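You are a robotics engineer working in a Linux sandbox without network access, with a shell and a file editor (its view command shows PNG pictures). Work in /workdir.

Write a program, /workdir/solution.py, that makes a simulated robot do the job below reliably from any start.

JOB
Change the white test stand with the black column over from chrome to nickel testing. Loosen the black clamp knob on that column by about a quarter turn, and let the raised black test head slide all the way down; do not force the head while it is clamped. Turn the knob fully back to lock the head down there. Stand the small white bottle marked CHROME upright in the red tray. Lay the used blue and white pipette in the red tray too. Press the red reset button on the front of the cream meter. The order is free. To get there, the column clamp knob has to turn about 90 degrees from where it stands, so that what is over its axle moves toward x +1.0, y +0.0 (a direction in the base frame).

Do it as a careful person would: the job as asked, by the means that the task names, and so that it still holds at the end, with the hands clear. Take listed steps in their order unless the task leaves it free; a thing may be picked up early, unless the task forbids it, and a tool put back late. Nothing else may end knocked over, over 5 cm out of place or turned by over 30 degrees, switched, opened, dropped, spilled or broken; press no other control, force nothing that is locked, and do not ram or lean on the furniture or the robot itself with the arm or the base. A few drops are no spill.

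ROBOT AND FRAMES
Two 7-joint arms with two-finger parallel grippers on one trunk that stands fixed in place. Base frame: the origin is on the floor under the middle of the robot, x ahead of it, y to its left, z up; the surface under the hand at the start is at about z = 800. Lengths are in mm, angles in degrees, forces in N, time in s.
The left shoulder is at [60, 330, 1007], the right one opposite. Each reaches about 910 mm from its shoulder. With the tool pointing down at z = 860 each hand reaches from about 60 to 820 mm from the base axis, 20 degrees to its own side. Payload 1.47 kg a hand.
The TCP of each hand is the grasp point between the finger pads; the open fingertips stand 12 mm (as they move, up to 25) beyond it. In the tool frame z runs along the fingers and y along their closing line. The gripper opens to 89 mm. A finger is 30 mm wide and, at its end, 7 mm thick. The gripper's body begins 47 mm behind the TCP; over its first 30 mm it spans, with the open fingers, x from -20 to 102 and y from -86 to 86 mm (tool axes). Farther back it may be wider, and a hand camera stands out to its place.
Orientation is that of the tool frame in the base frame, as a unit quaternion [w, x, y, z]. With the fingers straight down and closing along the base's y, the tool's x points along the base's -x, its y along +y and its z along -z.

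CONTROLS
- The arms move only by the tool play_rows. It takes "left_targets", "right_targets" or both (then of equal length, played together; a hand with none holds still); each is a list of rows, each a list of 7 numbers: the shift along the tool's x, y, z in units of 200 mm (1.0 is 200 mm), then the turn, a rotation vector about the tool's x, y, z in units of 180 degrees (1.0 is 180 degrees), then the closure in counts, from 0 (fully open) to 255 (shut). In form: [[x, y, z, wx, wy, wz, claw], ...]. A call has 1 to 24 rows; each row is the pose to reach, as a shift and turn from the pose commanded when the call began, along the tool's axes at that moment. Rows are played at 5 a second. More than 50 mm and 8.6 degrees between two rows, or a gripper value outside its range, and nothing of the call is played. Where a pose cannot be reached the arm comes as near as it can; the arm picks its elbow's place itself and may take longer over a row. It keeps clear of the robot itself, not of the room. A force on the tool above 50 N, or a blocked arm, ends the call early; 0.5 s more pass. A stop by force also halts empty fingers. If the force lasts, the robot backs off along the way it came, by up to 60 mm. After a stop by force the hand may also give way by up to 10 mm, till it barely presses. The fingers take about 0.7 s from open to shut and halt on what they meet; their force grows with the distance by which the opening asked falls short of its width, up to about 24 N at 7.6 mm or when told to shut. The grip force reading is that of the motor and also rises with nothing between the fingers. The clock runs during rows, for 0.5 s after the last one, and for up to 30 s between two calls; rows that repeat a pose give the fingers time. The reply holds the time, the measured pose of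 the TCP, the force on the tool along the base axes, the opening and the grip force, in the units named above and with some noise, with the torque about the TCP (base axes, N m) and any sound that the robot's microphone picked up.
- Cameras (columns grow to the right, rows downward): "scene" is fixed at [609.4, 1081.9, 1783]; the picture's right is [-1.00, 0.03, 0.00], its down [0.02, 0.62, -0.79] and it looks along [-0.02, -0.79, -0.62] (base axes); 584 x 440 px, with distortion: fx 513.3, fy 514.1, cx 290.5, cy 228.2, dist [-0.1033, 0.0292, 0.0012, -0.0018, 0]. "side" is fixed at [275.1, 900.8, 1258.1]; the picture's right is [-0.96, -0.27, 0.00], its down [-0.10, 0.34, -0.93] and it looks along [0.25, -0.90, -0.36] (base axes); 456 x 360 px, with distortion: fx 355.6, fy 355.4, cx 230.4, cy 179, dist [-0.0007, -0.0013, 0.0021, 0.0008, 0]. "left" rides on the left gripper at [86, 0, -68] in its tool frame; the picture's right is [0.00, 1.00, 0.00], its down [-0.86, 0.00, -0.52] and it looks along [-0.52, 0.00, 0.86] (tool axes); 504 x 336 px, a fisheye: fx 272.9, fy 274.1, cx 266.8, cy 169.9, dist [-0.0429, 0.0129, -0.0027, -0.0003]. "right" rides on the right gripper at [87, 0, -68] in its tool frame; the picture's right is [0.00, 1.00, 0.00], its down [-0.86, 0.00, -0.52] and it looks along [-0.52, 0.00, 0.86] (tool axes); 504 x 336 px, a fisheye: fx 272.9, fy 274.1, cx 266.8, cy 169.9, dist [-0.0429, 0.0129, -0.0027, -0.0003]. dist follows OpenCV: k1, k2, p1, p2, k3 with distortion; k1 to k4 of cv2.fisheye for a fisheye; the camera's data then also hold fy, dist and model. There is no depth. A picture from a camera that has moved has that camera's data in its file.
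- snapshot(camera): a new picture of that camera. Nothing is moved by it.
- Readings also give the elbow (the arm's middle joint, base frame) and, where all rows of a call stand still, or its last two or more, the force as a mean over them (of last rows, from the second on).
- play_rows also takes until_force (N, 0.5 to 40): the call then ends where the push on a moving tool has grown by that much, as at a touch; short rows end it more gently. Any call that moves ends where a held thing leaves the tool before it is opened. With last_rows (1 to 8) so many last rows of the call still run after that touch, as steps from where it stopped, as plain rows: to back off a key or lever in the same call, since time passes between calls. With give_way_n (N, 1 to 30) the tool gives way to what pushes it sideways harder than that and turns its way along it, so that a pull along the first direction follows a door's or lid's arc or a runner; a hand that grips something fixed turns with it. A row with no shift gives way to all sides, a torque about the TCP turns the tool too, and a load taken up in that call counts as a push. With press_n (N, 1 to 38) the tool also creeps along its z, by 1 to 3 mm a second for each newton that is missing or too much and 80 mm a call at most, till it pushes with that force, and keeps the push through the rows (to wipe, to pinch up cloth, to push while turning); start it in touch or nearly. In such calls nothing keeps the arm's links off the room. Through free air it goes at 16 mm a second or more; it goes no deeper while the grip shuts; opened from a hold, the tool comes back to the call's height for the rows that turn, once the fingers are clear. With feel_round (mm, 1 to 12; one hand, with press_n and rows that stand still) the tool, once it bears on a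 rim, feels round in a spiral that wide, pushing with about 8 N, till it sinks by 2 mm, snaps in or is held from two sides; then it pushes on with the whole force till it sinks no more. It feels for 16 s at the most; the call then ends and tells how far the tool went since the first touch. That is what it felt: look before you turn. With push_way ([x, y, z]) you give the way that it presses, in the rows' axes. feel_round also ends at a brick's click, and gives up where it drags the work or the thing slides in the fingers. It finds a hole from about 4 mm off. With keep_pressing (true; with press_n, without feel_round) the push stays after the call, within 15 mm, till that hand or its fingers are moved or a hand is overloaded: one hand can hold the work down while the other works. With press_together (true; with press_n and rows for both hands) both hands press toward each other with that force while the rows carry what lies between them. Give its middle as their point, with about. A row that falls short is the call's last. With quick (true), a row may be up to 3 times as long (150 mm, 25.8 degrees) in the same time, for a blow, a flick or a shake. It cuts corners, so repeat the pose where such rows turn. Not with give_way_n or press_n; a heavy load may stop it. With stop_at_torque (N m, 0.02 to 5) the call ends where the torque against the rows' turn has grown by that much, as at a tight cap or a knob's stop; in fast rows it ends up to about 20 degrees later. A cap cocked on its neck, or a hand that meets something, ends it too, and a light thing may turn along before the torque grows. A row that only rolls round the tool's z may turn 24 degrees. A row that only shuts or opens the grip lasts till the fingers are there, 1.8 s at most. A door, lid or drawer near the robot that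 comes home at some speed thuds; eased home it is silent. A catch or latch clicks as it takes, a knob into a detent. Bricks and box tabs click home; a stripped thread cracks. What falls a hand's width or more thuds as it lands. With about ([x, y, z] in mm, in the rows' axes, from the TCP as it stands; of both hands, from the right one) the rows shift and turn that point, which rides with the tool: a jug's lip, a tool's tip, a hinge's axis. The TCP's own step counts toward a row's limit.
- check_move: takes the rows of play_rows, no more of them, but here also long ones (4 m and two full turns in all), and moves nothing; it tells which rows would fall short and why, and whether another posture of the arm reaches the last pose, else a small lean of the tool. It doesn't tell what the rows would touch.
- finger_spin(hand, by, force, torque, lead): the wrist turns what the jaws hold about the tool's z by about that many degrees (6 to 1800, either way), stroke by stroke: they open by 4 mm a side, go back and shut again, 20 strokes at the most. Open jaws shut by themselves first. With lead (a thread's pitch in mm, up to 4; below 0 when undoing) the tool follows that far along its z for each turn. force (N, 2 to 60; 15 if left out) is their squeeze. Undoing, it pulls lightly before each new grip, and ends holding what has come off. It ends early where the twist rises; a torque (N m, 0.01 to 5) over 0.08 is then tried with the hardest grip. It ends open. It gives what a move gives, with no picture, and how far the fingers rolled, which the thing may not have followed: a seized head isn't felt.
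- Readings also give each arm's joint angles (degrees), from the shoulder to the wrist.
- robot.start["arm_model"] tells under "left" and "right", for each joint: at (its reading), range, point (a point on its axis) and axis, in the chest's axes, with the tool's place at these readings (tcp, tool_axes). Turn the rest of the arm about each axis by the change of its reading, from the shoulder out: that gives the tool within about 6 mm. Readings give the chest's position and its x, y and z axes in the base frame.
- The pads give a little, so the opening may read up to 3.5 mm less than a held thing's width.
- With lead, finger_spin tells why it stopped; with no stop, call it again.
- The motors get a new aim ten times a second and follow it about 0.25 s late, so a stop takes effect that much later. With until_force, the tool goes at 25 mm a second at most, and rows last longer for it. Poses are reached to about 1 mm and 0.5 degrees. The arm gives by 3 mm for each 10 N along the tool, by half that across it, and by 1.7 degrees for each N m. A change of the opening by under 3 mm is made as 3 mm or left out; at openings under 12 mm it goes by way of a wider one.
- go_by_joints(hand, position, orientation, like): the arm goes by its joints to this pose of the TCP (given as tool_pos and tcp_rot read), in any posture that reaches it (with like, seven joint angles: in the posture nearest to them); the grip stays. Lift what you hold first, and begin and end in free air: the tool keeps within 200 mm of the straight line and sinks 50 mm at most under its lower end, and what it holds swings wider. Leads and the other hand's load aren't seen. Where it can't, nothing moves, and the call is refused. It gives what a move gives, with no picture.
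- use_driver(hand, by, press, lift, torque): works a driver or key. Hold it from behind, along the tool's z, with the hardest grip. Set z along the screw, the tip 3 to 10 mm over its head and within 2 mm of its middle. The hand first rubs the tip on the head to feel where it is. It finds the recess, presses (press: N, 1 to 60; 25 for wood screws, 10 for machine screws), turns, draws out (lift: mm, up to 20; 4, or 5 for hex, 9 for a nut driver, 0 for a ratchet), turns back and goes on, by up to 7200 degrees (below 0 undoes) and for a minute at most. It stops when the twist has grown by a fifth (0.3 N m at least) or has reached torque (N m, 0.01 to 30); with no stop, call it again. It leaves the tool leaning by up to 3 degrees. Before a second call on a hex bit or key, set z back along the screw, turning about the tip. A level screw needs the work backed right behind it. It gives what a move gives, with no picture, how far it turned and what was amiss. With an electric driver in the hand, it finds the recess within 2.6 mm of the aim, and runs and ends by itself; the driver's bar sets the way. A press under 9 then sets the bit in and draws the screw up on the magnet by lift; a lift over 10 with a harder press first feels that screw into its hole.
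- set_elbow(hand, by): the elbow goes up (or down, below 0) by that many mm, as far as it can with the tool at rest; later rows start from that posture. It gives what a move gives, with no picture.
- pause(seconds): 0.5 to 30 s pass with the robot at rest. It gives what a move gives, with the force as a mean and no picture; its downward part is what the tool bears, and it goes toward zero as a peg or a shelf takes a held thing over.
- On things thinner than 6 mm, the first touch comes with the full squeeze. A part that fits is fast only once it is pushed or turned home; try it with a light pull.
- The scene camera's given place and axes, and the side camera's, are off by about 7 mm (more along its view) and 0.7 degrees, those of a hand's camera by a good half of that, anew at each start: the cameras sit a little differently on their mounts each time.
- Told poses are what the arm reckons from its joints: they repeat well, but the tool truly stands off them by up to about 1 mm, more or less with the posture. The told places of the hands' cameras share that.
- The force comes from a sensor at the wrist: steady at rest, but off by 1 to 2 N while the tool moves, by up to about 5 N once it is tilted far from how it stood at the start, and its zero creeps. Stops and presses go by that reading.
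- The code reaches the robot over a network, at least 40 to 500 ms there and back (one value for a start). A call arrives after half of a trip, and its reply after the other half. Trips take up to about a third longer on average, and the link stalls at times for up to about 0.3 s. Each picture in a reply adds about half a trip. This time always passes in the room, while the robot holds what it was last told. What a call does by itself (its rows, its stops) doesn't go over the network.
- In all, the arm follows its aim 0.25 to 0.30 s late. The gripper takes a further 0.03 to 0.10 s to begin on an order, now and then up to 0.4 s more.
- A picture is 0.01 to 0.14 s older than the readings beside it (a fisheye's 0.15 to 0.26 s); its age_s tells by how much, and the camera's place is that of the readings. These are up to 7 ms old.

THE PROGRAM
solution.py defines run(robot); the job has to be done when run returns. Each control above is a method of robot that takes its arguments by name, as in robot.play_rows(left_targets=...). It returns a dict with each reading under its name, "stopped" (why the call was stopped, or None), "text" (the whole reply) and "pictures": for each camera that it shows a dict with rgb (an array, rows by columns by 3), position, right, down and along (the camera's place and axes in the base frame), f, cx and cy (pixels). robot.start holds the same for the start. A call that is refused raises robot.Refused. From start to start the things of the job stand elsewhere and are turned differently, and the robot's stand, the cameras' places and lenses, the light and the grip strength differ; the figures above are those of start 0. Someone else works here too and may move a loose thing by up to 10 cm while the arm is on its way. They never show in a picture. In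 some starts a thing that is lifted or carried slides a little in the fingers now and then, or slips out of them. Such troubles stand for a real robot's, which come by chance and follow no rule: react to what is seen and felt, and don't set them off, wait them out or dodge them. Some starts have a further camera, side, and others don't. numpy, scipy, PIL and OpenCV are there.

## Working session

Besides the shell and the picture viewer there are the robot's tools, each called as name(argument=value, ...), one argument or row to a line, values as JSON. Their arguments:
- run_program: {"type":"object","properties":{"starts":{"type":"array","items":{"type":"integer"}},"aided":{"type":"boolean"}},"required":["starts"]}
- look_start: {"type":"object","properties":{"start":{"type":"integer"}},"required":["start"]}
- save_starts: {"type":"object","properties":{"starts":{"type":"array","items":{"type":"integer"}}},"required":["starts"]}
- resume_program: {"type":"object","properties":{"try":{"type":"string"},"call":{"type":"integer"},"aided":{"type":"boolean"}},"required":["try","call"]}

Start 0 reads:
time_s: 0.0
left_tool_pos: [306.2, 94.2, 1265.9]
left_tcp_rot: [0.0, 0.0, 1.0, 0.0]
left_force: [0.0, 0.0, 0.0]
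left_moment: [0.0, 0.0, 0.0]
left_gripper_width: 88.9
left_gripper_force: 0.1
left_joint angles: [39.0, -13.6, 3.5, 79.9, 0.9, 113.7, -137.2]
left_elbow: [44.0, 338.9, 1304.0]
right_tool_pos: [364.8, -141.7, 1168.9]
right_tcp_rot: [0.0, 0.0, 1.0, 0.0]
right_force: [0.0, 0.0, 0.0]
right_moment: [0.0, 0.0, 0.0]
right_gripper_width: 88.9
right_gripper_force: 0.1
right_joint angles: [62.6, -22.0, -22.6, 103.2, -8.3, 97.1, -139.5]
right_elbow: [47.8, -396.9, 1297.0]
chest position: [-0.0, -0.0, 1007.0]
chest axes: [[1.0, -0.0002, 0.0], [0.0002, 1.0, 0.0], [0.0, 0.0, 1.0]]
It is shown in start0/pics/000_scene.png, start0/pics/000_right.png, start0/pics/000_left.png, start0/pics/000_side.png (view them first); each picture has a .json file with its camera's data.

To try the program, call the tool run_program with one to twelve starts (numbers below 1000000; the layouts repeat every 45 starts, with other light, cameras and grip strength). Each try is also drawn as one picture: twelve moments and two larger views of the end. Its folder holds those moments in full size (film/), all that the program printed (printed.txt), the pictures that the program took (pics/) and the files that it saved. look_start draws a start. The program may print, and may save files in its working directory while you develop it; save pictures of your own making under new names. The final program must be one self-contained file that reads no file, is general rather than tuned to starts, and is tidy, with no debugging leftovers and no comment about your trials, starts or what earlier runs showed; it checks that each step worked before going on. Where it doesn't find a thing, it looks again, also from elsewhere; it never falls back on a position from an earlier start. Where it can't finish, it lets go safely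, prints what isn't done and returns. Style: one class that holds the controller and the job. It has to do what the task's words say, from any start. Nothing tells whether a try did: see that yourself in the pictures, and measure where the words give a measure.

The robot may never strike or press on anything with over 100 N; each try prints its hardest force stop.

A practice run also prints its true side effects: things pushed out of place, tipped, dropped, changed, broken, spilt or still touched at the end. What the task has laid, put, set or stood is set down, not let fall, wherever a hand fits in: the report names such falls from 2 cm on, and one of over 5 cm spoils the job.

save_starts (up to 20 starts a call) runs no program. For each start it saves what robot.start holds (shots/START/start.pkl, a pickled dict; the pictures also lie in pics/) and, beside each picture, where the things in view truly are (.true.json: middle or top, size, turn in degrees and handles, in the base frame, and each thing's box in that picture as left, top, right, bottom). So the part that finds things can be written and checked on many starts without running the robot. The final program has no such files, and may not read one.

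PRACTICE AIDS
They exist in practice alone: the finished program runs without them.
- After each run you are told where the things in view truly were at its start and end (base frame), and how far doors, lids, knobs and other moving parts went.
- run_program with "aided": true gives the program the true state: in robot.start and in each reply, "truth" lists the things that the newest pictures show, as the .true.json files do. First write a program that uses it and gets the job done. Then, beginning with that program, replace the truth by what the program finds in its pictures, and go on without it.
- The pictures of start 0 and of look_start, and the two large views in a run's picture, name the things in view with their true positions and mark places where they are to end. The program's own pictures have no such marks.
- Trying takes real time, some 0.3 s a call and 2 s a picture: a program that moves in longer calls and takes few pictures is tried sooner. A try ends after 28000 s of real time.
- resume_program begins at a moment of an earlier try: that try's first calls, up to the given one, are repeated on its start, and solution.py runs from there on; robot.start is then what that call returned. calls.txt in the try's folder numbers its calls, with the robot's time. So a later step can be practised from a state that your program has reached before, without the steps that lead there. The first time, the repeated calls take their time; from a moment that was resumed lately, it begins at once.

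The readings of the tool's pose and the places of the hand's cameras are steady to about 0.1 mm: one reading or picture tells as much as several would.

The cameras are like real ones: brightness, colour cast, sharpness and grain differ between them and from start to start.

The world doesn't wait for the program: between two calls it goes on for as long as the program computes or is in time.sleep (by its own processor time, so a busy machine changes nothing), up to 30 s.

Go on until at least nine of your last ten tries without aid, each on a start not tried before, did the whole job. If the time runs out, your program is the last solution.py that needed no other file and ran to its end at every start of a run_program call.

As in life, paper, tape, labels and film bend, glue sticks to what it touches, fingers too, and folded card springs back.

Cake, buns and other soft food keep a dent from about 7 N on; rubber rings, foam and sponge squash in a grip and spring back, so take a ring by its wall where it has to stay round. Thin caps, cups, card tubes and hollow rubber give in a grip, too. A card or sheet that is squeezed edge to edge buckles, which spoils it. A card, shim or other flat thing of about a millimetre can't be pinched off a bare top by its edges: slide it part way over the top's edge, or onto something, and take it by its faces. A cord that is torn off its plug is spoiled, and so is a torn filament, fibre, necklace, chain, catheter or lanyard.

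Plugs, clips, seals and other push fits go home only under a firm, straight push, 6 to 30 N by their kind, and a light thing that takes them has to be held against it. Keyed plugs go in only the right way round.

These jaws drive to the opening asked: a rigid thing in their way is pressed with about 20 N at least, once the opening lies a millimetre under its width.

```bash
cd /workdir; ls -laR . | head -50; cat start0/pics/*.json; nproc; free -g; python3 -c "import cv2, scipy, numpy; print(cv2.__version__, scipy.__version__, numpy.__version__)"; pip list 2>/dev/null
```

```text
.:
total 16
drwxr-xr-x  4 agent agent 4096 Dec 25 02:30 .
drwxr-xr-x 22 root  root  4096 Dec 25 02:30 ..
drwxr-xr-x  2 agent agent 4096 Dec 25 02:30 pics
drwxr-xr-x  3 agent agent 4096 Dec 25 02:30 start0

./pics:
total 8
drwxr-xr-x 2 agent agent 4096 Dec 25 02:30 .
drwxr-xr-x 4 agent agent 4096 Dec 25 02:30 ..

./start0:
total 12
drwxr-xr-x 3 agent agent 4096 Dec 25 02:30 .
drwxr-xr-x 4 agent agent 4096 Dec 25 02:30 ..
drwxr-xr-x 2 agent agent 4096 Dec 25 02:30 pics

./start0/pics:
total 1164
drwxr-xr-x 2 agent agent   4096 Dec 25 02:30 .
drwxr-xr-x 3 agent agent   4096 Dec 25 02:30 ..
-rw-r--r-- 1 agent agent    270 Jan  1  1970 000_left.json
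-rw-r--r-- 1 agent agent 270567 Jan  1  1970 000_left.png
-rw-r--r-- 1 agent agent    273 Jan  1  1970 000_right.json
-rw-r--r-- 1 agent agent 220103 Jan  1  1970 000_right.png
-rw-r--r-- 1 agent agent    276 Jan  1  1970 000_scene.json
-rw-r--r-- 1 agent agent 409053 Jan  1  1970 000_scene.png
-rw-r--r-- 1 agent agent    276 Jan  1  1970 000_side.json
-rw-r--r-- 1 agent agent 259102 Jan  1  1970 000_side.png
{"position": [221.8, 95.8, 1334.9], "right": [-0.0002, 1.0, -0.0018], "down": [0.8561, 0.0011, 0.517], "along": [0.517, -0.0014, -0.8561], "f": 272.9, "cx": 266.8, "cy": 169.9, "fy": 274.1, "dist": [-0.0429, 0.0129, -0.0027, -0.0003], "model": "fisheye", "age_s": 0.204}{"position": [279.1, -142.4, 1237.9], "right": [0.0007, 1.0, -0.001], "down": [0.8555, -0.0001, 0.5178], "along": [0.5178, -0.0012, -0.8555], "f": 272.9, "cx": 266.8, "cy": 169.9, "fy": 274.1, "dist": [-0.0429, 0.0129, -0.0027, -0.0003], "model": "fisheye", "age_s": 0.217}{"position": [609.4, 1081.9, 1783.0], "right": [-0.9995, 0.0313, 0.0], "down": [0.0193, 0.6182, -0.7858], "along": [-0.0246, -0.7854, -0.6185], "f": 513.3, "cx": 290.5, "cy": 228.2, "fy": 514.1, "dist": [-0.1033, 0.0292, 0.0012, -0.0018, 0], "model": "radial", "age_s": 0.047}{"position": [275.1, 900.8, 1258.1], "right": [-0.9628, -0.2703, 0.0], "down": [-0.0965, 0.3438, -0.9341], "along": [0.2525, -0.8993, -0.3571], "f": 355.6, "cx": 230.4, "cy": 179.0, "fy": 355.4, "dist": [-0.0007, -0.0013, 0.0021, 0.0008, 0], "model": "radial", "age_s": 0.024}2
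               total        used        free      shared  buff/cache   available
Mem:               3           0           3           0           0           3
Swap:              0           0           0
4.12.0 1.16.1 2.3.5
```

View /workdir/start0/pics/000_scene.png

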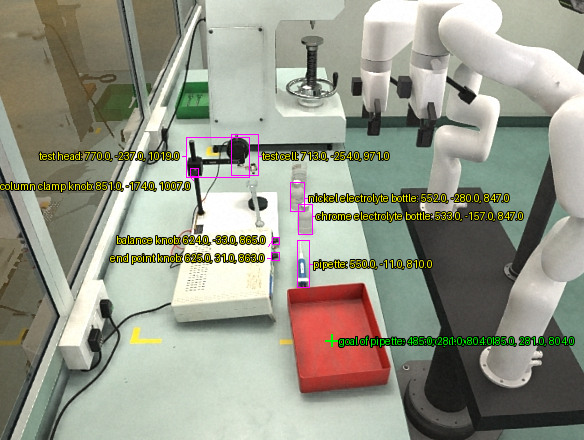

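View /workdir/start0/pics/000_right.png

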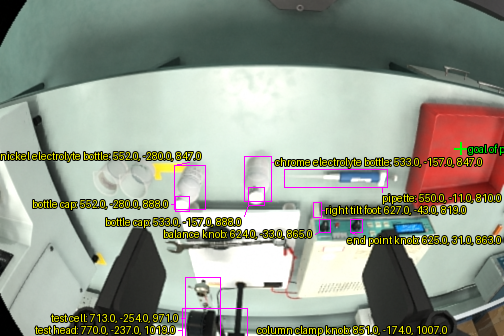

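View /workdir/start0/pics/000_left.png

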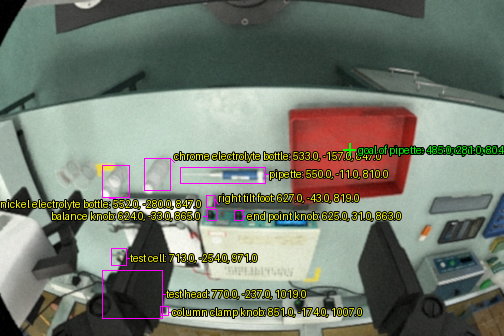

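View /workdir/start0/pics/000_side.png

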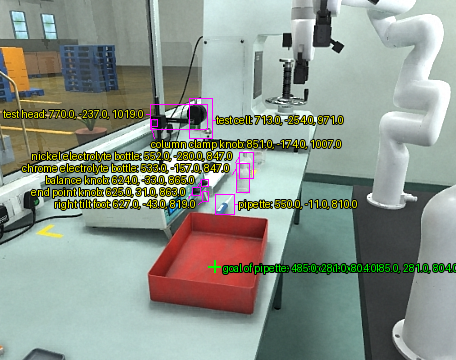

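save_starts(
  starts=[0,1,2,3,4,5,6,7,8,9,10,11,12,13,14,15,16,17,18,19],
)

```text
shots/0: start.pkl, pics/000_scene.true.json, pics/000_right.true.json, pics/000_left.true.json, pics/000_side.true.json
shots/1: start.pkl, pics/000_scene.true.json, pics/000_right.true.json, pics/000_left.true.json, pics/000_side.true.json
shots/2: start.pkl, pics/000_scene.true.json, pics/000_right.true.json, pics/000_left.true.json, pics/000_side.true.json
shots/3: start.pkl, pics/000_scene.true.json, pics/000_right.true.json, pics/000_left.true.json, pics/000_side.true.json
shots/4: start.pkl, pics/000_scene.true.json, pics/000_right.true.json, pics/000_left.true.json, pics/000_side.true.json
shots/5: start.pkl, pics/000_scene.true.json, pics/000_right.true.json, pics/000_left.true.json, pics/000_side.true.json
shots/6: start.pkl, pics/000_scene.true.json, pics/000_right.true.json, pics/000_left.true.json, pics/000_side.true.json
shots/7: start.pkl, pics/000_scene.true.json, pics/000_right.true.json, pics/000_left.true.json, pics/000_side.true.json
shots/8: start.pkl, pics/000_scene.true.json, pics/000_right.true.json, pics/000_left.true.json, pics/000_side.true.json
shots/9: start.pkl, pics/000_scene.true.json, pics/000_right.true.json, pics/000_left.true.json, pics/000_side.true.json
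shots/10: start.pkl, pics/000_scene.true.json, pics/000_right.true.json, pics/000_left.true.json, pics/000_side.true.json
shots/11: start.pkl, pics/000_scene.true.json, pics/000_right.true.json, pics/000_left.true.json, pics/000_side.true.json
shots/12: start.pkl, pics/000_scene.true.json, pics/000_right.true.json, pics/000_left.true.json, pics/000_side.true.json
shots/13: start.pkl, pics/000_scene.true.json, pics/000_right.true.json, pics/000_left.true.json, pics/000_side.true.json
shots/14: start.pkl, pics/000_scene.true.json, pics/000_right.true.json, pics/000_left.true.json, pics/000_side.true.json
shots/15: start.pkl, pics/000_scene.true.json, pics/000_right.true.json, pics/000_left.true.json, pics/000_side.true.json
shots/16: start.pkl, pics/000_scene.true.json, pics/000_right.true.json, pics/000_left.true.json, pics/000_side.true.json
shots/17: start.pkl, pics/000_scene.true.json, pics/000_right.true.json, pics/000_left.true.json, pics/000_side.true.json
shots/18: start.pkl, pics/000_scene.true.json, pics/000_right.true.json, pics/000_left.true.json, pics/000_side.true.json
shots/19: start.pkl, pics/000_scene.true.json, pics/000_right.true.json, pics/000_left.true.json, pics/000_side.true.json
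```

save_starts(
  starts=[20,21,22,23,24,25,26,27,28,29,30,31,32,33,34,35,36,37,38,39],
)

```text
shots/20: start.pkl, pics/000_scene.true.json, pics/000_right.true.json, pics/000_left.true.json, pics/000_side.true.json
shots/21: start.pkl, pics/000_scene.true.json, pics/000_right.true.json, pics/000_left.true.json, pics/000_side.true.json
shots/22: start.pkl, pics/000_scene.true.json, pics/000_right.true.json, pics/000_left.true.json, pics/000_side.true.json
shots/23: start.pkl, pics/000_scene.true.json, pics/000_right.true.json, pics/000_left.true.json, pics/000_side.true.json
shots/24: start.pkl, pics/000_scene.true.json, pics/000_right.true.json, pics/000_left.true.json, pics/000_side.true.json
shots/25: start.pkl, pics/000_scene.true.json, pics/000_right.true.json, pics/000_left.true.json, pics/000_side.true.json
shots/26: start.pkl, pics/000_scene.true.json, pics/000_right.true.json, pics/000_left.true.json, pics/000_side.true.json
shots/27: start.pkl, pics/000_scene.true.json, pics/000_right.true.json, pics/000_left.true.json, pics/000_side.true.json
shots/28: start.pkl, pics/000_scene.true.json, pics/000_right.true.json, pics/000_left.true.json, pics/000_side.true.json
shots/29: start.pkl, pics/000_scene.true.json, pics/000_right.true.json, pics/000_left.true.json, pics/000_side.true.json
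shots/30: start.pkl, pics/000_scene.true.json, pics/000_right.true.json, pics/000_left.true.json, pics/000_side.true.json
shots/31: start.pkl, pics/000_scene.true.json, pics/000_right.true.json, pics/000_left.true.json, pics/000_side.true.json
shots/32: start.pkl, pics/000_scene.true.json, pics/000_right.true.json, pics/000_left.true.json, pics/000_side.true.json
shots/33: start.pkl, pics/000_scene.true.json, pics/000_right.true.json, pics/000_left.true.json, pics/000_side.true.json
shots/34: start.pkl, pics/000_scene.true.json, pics/000_right.true.json, pics/000_left.true.json, pics/000_side.true.json
shots/35: start.pkl, pics/000_scene.true.json, pics/000_right.true.json, pics/000_left.true.json, pics/000_side.true.json
shots/36: start.pkl, pics/000_scene.true.json, pics/000_right.true.json, pics/000_left.true.json, pics/000_side.true.json
shots/37: start.pkl, pics/000_scene.true.json, pics/000_right.true.json, pics/000_left.true.json, pics/000_side.true.json
shots/38: start.pkl, pics/000_scene.true.json, pics/000_right.true.json, pics/000_left.true.json, pics/000_side.true.json
shots/39: start.pkl, pics/000_scene.true.json, pics/000_right.true.json, pics/000_left.true.json, pics/000_side.true.json
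```

save_starts(
  starts=[40,41,42,43,44],
)

```text
shots/40: start.pkl, pics/000_scene.true.json, pics/000_right.true.json, pics/000_left.true.json, pics/000_side.true.json
shots/41: start.pkl, pics/000_scene.true.json, pics/000_right.true.json, pics/000_left.true.json, pics/000_side.true.json
shots/42: start.pkl, pics/000_scene.true.json, pics/000_right.true.json, pics/000_left.true.json, pics/000_side.true.json
shots/43: start.pkl, pics/000_scene.true.json, pics/000_right.true.json, pics/000_left.true.json, pics/000_side.true.json
shots/44: start.pkl, pics/000_scene.true.json, pics/000_right.true.json, pics/000_left.true.json, pics/000_side.true.json
```

```bash
cd /workdir; ls -R shots/0; cat shots/0/pics/000_scene.true.json; echo; cat shots/0/pics/000_right.true.json; python3 -c "
import pickle
s=pickle.load(open('shots/0/start.pkl','rb'))
for k,v in s.items():
    if k=='pictures':
        for c,p in v.items(): print(c,{a:(b if a!='rgb' else b.shape) for a,b in p.items()})
    else: print(k,':',v)
"
```

```text
shots/0:
pics
start.pkl

shots/0/pics:
000_left.json
000_left.png
000_left.true.json
000_right.json
000_right.png
000_right.true.json
000_scene.json
000_scene.png
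000_scene.true.json
000_side.json
000_side.png
000_side.true.json
{"time_s": 0.0, "things": [{"name": "column clamp knob", "centre": [851.0, -174.0, 1007.0], "handles": [[851.0, -173.0, 1007.0]], "moves": "turns", "axis": [0.0, 1.0, 0.0], "pivot": [851.0, -185.0, 1007.0], "now": 0.0, "shut_open": [0.0, 180.0], "box": [190, 168, 198, 176]}, {"name": "test head", "centre": [770.0, -237.0, 1019.0], "handles": [[728.0, -256.0, 1027.0]], "moves": "slides", "axis": [0.0, 0.0, 1.0], "now": 90.0, "shut_open": [0.0, 100.0], "box": [186, 137, 249, 177]}, {"name": "chrome electrolyte bottle", "centre": [533.0, -157.0, 847.0], "size": [44.0, 44.0, 94.0], "yaw": 48.0, "tilt": 0, "foot_top_z": [800.0, 894.0], "box": [298, 204, 312, 234]}, {"name": "reject tray", "top": [485.0, 281.0, 804.0], "size": [264.0, 194.0], "yaw": 95.0}, {"name": "pipette", "centre": [550.0, -11.0, 810.0], "size": [205.0, 32.0, 22.0], "yaw": 89.0, "tilt": 0, "foot_top_z": [799.0, 822.0], "box": [297, 240, 309, 287]}, {"name": "bottle cap", "centre": [533.0, -157.0, 888.0], "size": [24.0, 24.0, 18.0], "yaw": 48.0, "tilt": 0, "foot_top_z": [879.0, 897.0]}, {"name": "bottle cap", "centre": [552.0, -280.0, 888.0], "size": [24.0, 24.0, 18.0], "yaw": -123.0, "tilt": 0, "foot_top_z": [879.0, 897.0]}, {"name": "nickel electrolyte bottle", "centre": [552.0, -280.0, 847.0], "size": [44.0, 44.0, 94.0], "yaw": -123.0, "tilt": 0, "foot_top_z": [800.0, 894.0], "box": [290, 182, 304, 211]}, {"name": "balance knob", "centre": [624.0, -33.0, 865.0], "handles": [[619.0, -33.0, 865.0]], "moves": "turns", "axis": [0.99, -0.03, -0.13], "pivot": [628.0, -33.0, 864.0], "now": 0.0, "shut_open": [-120.0, 120.0], "box": [272, 237, 279, 244]}, {"name": "test cell", "centre": [713.0, -254.0, 971.0], "handles": [[728.0, -254.0, 1074.0]],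 "moves": "slides", "axis": [0.0, 0.0, 1.0], "now": -2.0, "shut_open": [-2.0, 4.0], "box": [231, 134, 258, 175]}, {"name": "end point knob", "centre": [625.0, 31.0, 863.0], "handles": [[621.0, 32.0, 864.0]], "moves": "turns", "axis": [0.99, -0.03, -0.13], "pivot": [630.0, 31.0, 863.0], "now": 0.0, "shut_open": [-60.0, 60.0], "box": [271, 252, 279, 260]}, {"name": "right tilt foot", "centre": [627.0, -43.0, 819.0], "moves": "turns", "axis": [-0.03, -1.0, 0.0], "pivot": [632.0, -43.0, 833.0], "now": -0.0, "shut_open": [0.0, 95.0]}]}
{"time_s": 0.0, "things": [{"name": "column clamp knob", "centre": [851.0, -174.0, 1007.0], "handles": [[851.0, -173.0, 1007.0]], "moves": "turns", "axis": [0.0, 1.0, 0.0], "pivot": [851.0, -185.0, 1007.0], "now": 0.0, "shut_open": [0.0, 180.0], "box": [245, 340, 253, 350]}, {"name": "test head", "centre": [770.0, -237.0, 1019.0], "handles": [[728.0, -256.0, 1027.0]], "moves": "slides", "axis": [0.0, 0.0, 1.0], "now": 90.0, "shut_open": [0.0, 100.0], "box": [182, 308, 247, 355]}, {"name": "chrome electrolyte bottle", "centre": [533.0, -157.0, 847.0], "size": [44.0, 44.0, 94.0], "yaw": 48.0, "tilt": 0, "foot_top_z": [800.0, 894.0], "box": [244, 156, 271, 201]}, {"name": "reject tray", "top": [485.0, 281.0, 804.0], "size": [264.0, 194.0], "yaw": 95.0}, {"name": "pipette", "centre": [550.0, -11.0, 810.0], "size": [205.0, 32.0, 22.0], "yaw": 89.0, "tilt": 0, "foot_top_z": [799.0, 822.0], "box": [284, 169, 387, 187]}, {"name": "bottle cap", "centre": [533.0, -157.0, 888.0], "size": [24.0, 24.0, 18.0], "yaw": 48.0, "tilt": 0, "foot_top_z": [879.0, 897.0], "box": [248, 187, 264, 205]}, {"name": "bottle cap", "centre": [552.0, -280.0, 888.0], "size": [24.0, 24.0, 18.0], "yaw": -123.0, "tilt": 0, "foot_top_z": [879.0, 897.0], "box": [175, 196, 189, 211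]}, {"name": "nickel electrolyte bottle", "centre": [552.0, -280.0, 847.0], "size": [44.0, 44.0, 94.0], "yaw": -123.0, "tilt": 0, "foot_top_z": [800.0, 894.0], "box": [174, 165, 205, 209]}, {"name": "balance knob", "centre": [624.0, -33.0, 865.0], "handles": [[619.0, -33.0, 865.0]], "moves": "turns", "axis": [0.99, -0.03, -0.13], "pivot": [628.0, -33.0, 864.0], "now": 0.0, "shut_open": [-120.0, 120.0], "box": [319, 219, 330, 232]}, {"name": "test cell", "centre": [713.0, -254.0, 971.0], "handles": [[728.0, -254.0, 1074.0]], "moves": "slides", "axis": [0.0, 0.0, 1.0], "now": -2.0, "shut_open": [-2.0, 4.0], "box": [185, 277, 220, 358]}, {"name": "end point knob", "centre": [625.0, 31.0, 863.0], "handles": [[621.0, 32.0, 864.0]], "moves": "turns", "axis": [0.99, -0.03, -0.13], "pivot": [630.0, 31.0, 863.0], "now": 0.0, "shut_open": [-60.0, 60.0], "box": [350, 219, 362, 232]}, {"name": "right tilt foot", "centre": [627.0, -43.0, 819.0], "moves": "turns", "axis": [-0.03, -1.0, 0.0], "pivot": [632.0, -43.0, 833.0], "now": -0.0, "shut_open": [0.0, 95.0], "box": [313, 202, 321, 217]}]}stopped : None
text : time_s: 0.0
left_tool_pos: [306.2, 94.2, 1265.9]
left_tcp_rot: [0.0, 0.0, 1.0, 0.0]
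left_force: [0.0, 0.0, 0.0]
left_moment: [0.0, 0.0, 0.0]
left_gripper_width: 88.9
left_gripper_force: 0.1
left_joint angles: [39.0, -13.6, 3.5, 79.9, 0.9, 113.7, -137.2]
left_elbow: [44.0, 338.9, 1304.0]
right_tool_pos: [364.8, -141.7, 1168.9]
right_tcp_rot: [0.0, 0.0, 1.0, 0.0]
right_force: [0.0, 0.0, 0.0]
right_moment: [0.0, 0.0, 0.0]
right_gripper_width: 88.9
right_gripper_force: 0.1
right_joint angles: [62.6, -22.0, -22.6, 103.2, -8.3, 97.1, -139.5]
right_elbow: [47.8, -396.9, 1297.0]
chest position: [-0.0, -0.0, 1007.0]
chest axes: [[1.0, -0.0002, 0.0], [0.0002, 1.0, 0.0], [0.0, 0.0, 1.0]]
time_s : 0.0
left_tool_pos : [306.2, 94.2, 1265.9]
left_tcp_rot : [0.0, 0.0, 1.0, 0.0]
left_force : [0.0, 0.0, 0.0]
left_moment : [0.0, 0.0, 0.0]
left_gripper_width : 88.9
left_gripper_force : 0.1
left_joint angles : [39.0, -13.6, 3.5, 79.9, 0.9, 113.7, -137.2]
left_elbow : [44.0, 338.9, 1304.0]
right_tool_pos : [364.8, -141.7, 1168.9]
right_tcp_rot : [0.0, 0.0, 1.0, 0.0]
right_force : [0.0, 0.0, 0.0]
right_moment : [0.0, 0.0, 0.0]
right_gripper_width : 88.9
right_gripper_force : 0.1
right_joint angles : [62.6, -22.0, -22.6, 103.2, -8.3, 97.1, -139.5]
right_elbow : [47.8, -396.9, 1297.0]
chest position : [-0.0, -0.0, 1007.0]
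chest axes : [[1.0, -0.0002, 0.0], [0.0002, 1.0, 0.0], [0.0, 0.0, 1.0]]
scene {'position': array([ 609.4, 1081.9, 1783. ]), 'right': array([-0.9995,  0.0313,  0.    ]), 'down': array([ 0.0193,  0.6182, -0.7858]), 'along': array([-0.0246, -0.7854, -0.6185]), 'f': 513.3, 'cx': 290.5, 'cy': 228.2, 'fy': 514.1, 'dist': array([-0.1033,  0.0292,  0.0012, -0.0018,  0.    ]), 'model': 'radial', 'age_s': 0.047, 'rgb': (440, 584, 3)}
right {'position': array([ 279.1, -142.4, 1237.9]), 'right': array([ 7.e-04,  1.e+00, -1.e-03]), 'down': array([ 8.555e-01, -1.000e-04,  5.178e-01]), 'along': array([ 0.5178, -0.0012, -0.8555]), 'f': 272.9, 'cx': 266.8, 'cy': 169.9, 'fy': 274.1, 'dist': array([-0.0429,  0.0129, -0.0027, -0.0003]), 'model': 'fisheye', 'age_s': 0.217, 'rgb': (336, 504, 3)}
left {'position': array([ 221.8,   95.8, 1334.9]), 'right': array([-2.0e-04,  1.0e+00, -1.8e-03]), 'down': array([0.8561, 0.0011, 0.517 ]), 'along': array([ 0.517 , -0.0014, -0.8561]), 'f': 272.9, 'cx': 266.8, 'cy': 169.9, 'fy': 274.1, 'dist': array([-0.0429,  0.0129, -0.0027, -0.0003]), 'model': 'fisheye', 'age_s': 0.204, 'rgb': (336, 504, 3)}
side {'position': array([ 275.1,  900.8, 1258.1]), 'right': array([-0.9628, -0.2703,  0.    ]), 'down': array([-0.0965,  0.3438, -0.9341]), 'along': array([ 0.2525, -0.8993, -0.3571]), 'f': 355.6, 'cx': 230.4, 'cy': 179.0, 'fy': 355.4, 'dist': array([-0.0007, -0.0013,  0.0021,  0.0008,  0.    ]), 'model': 'radial', 'age_s': 0.024, 'rgb': (360, 456, 3)}
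arm_model : {'left': {'at': [39.05, -13.62, 3.47, 79.91, 0.92, 113.68, -137.2], 'range': [[-175.0, 175.0], [-116.0, 118.0], [-175.0, 175.0], [-3.0, 181.0], [-175.0, 175.0], [-95.0, 178.0], [-175.0, 175.0]], 'point': [[60.0, 330.0, 0.0], [60.0, 330.0, 0.0], [6.4, 373.5, 284.8], [44.0, 338.9, 297.1], [250.5, 146.1, 505.7], [250.5, 146.1, 505.7], [306.2, 94.5, 408.7]], 'axis': [[0.0, 0.0, -1.0], [0.63, 0.7766, 0.0], [0.1829, -0.1483, -0.9719], [0.6745, 0.7381, 0.0143], [-0.6721, 0.622, -0.4017], [0.6794, 0.7338, -0.0005], [0.0003, 0.0004, 1.0]], 'slides': [False, False, False, False, False, False, False], 'tcp': [306.2, 94.4, 258.9], 'tool_axes': [[-1.0, -0.0002, 0.0003], [-0.0002, 1.0, -0.0004], [-0.0003, -0.0004, -1.0]]}, 'right': {'at': [62.57, -21.97, -22.6, 103.18, -8.33, 97.13, -139.55], 'range': [[-175.0, 175.0], [-116.0, 118.0], [-175.0, 175.0], [-3.0, 181.0], [-175.0, 175.0], [-95.0, 178.0], [-175.0, 175.0]], 'point': [[60.0, -330.0, 0.0], [60.0, -330.0, 0.0], [9.5, -427.3, 271.7], [48.1, -396.7, 289.9], [306.8, -191.1, 408.7], [306.8, -191.1, 408.7], [364.8, -141.8, 311.7]], 'axis': [[0.0, 0.0, 1.0], [-0.8876, 0.4607, 0.0], [-0.1723, -0.332, 0.9274], [-0.6553, 0.7416, 0.1437], [0.7554, 0.6433, 0.1248], [-0.6483, 0.7614, 0.0], [0.0006, 0.0005, -1.0]], 'slides': [False, False, False, False, False, False, False], 'tcp': [364.8, -141.7, 161.9], 'tool_axes': [[-1.0, 0.0006, -0.0006], [0.0006, 1.0, 0.0005], [0.0006, 0.0005, -1.0]]}}
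```

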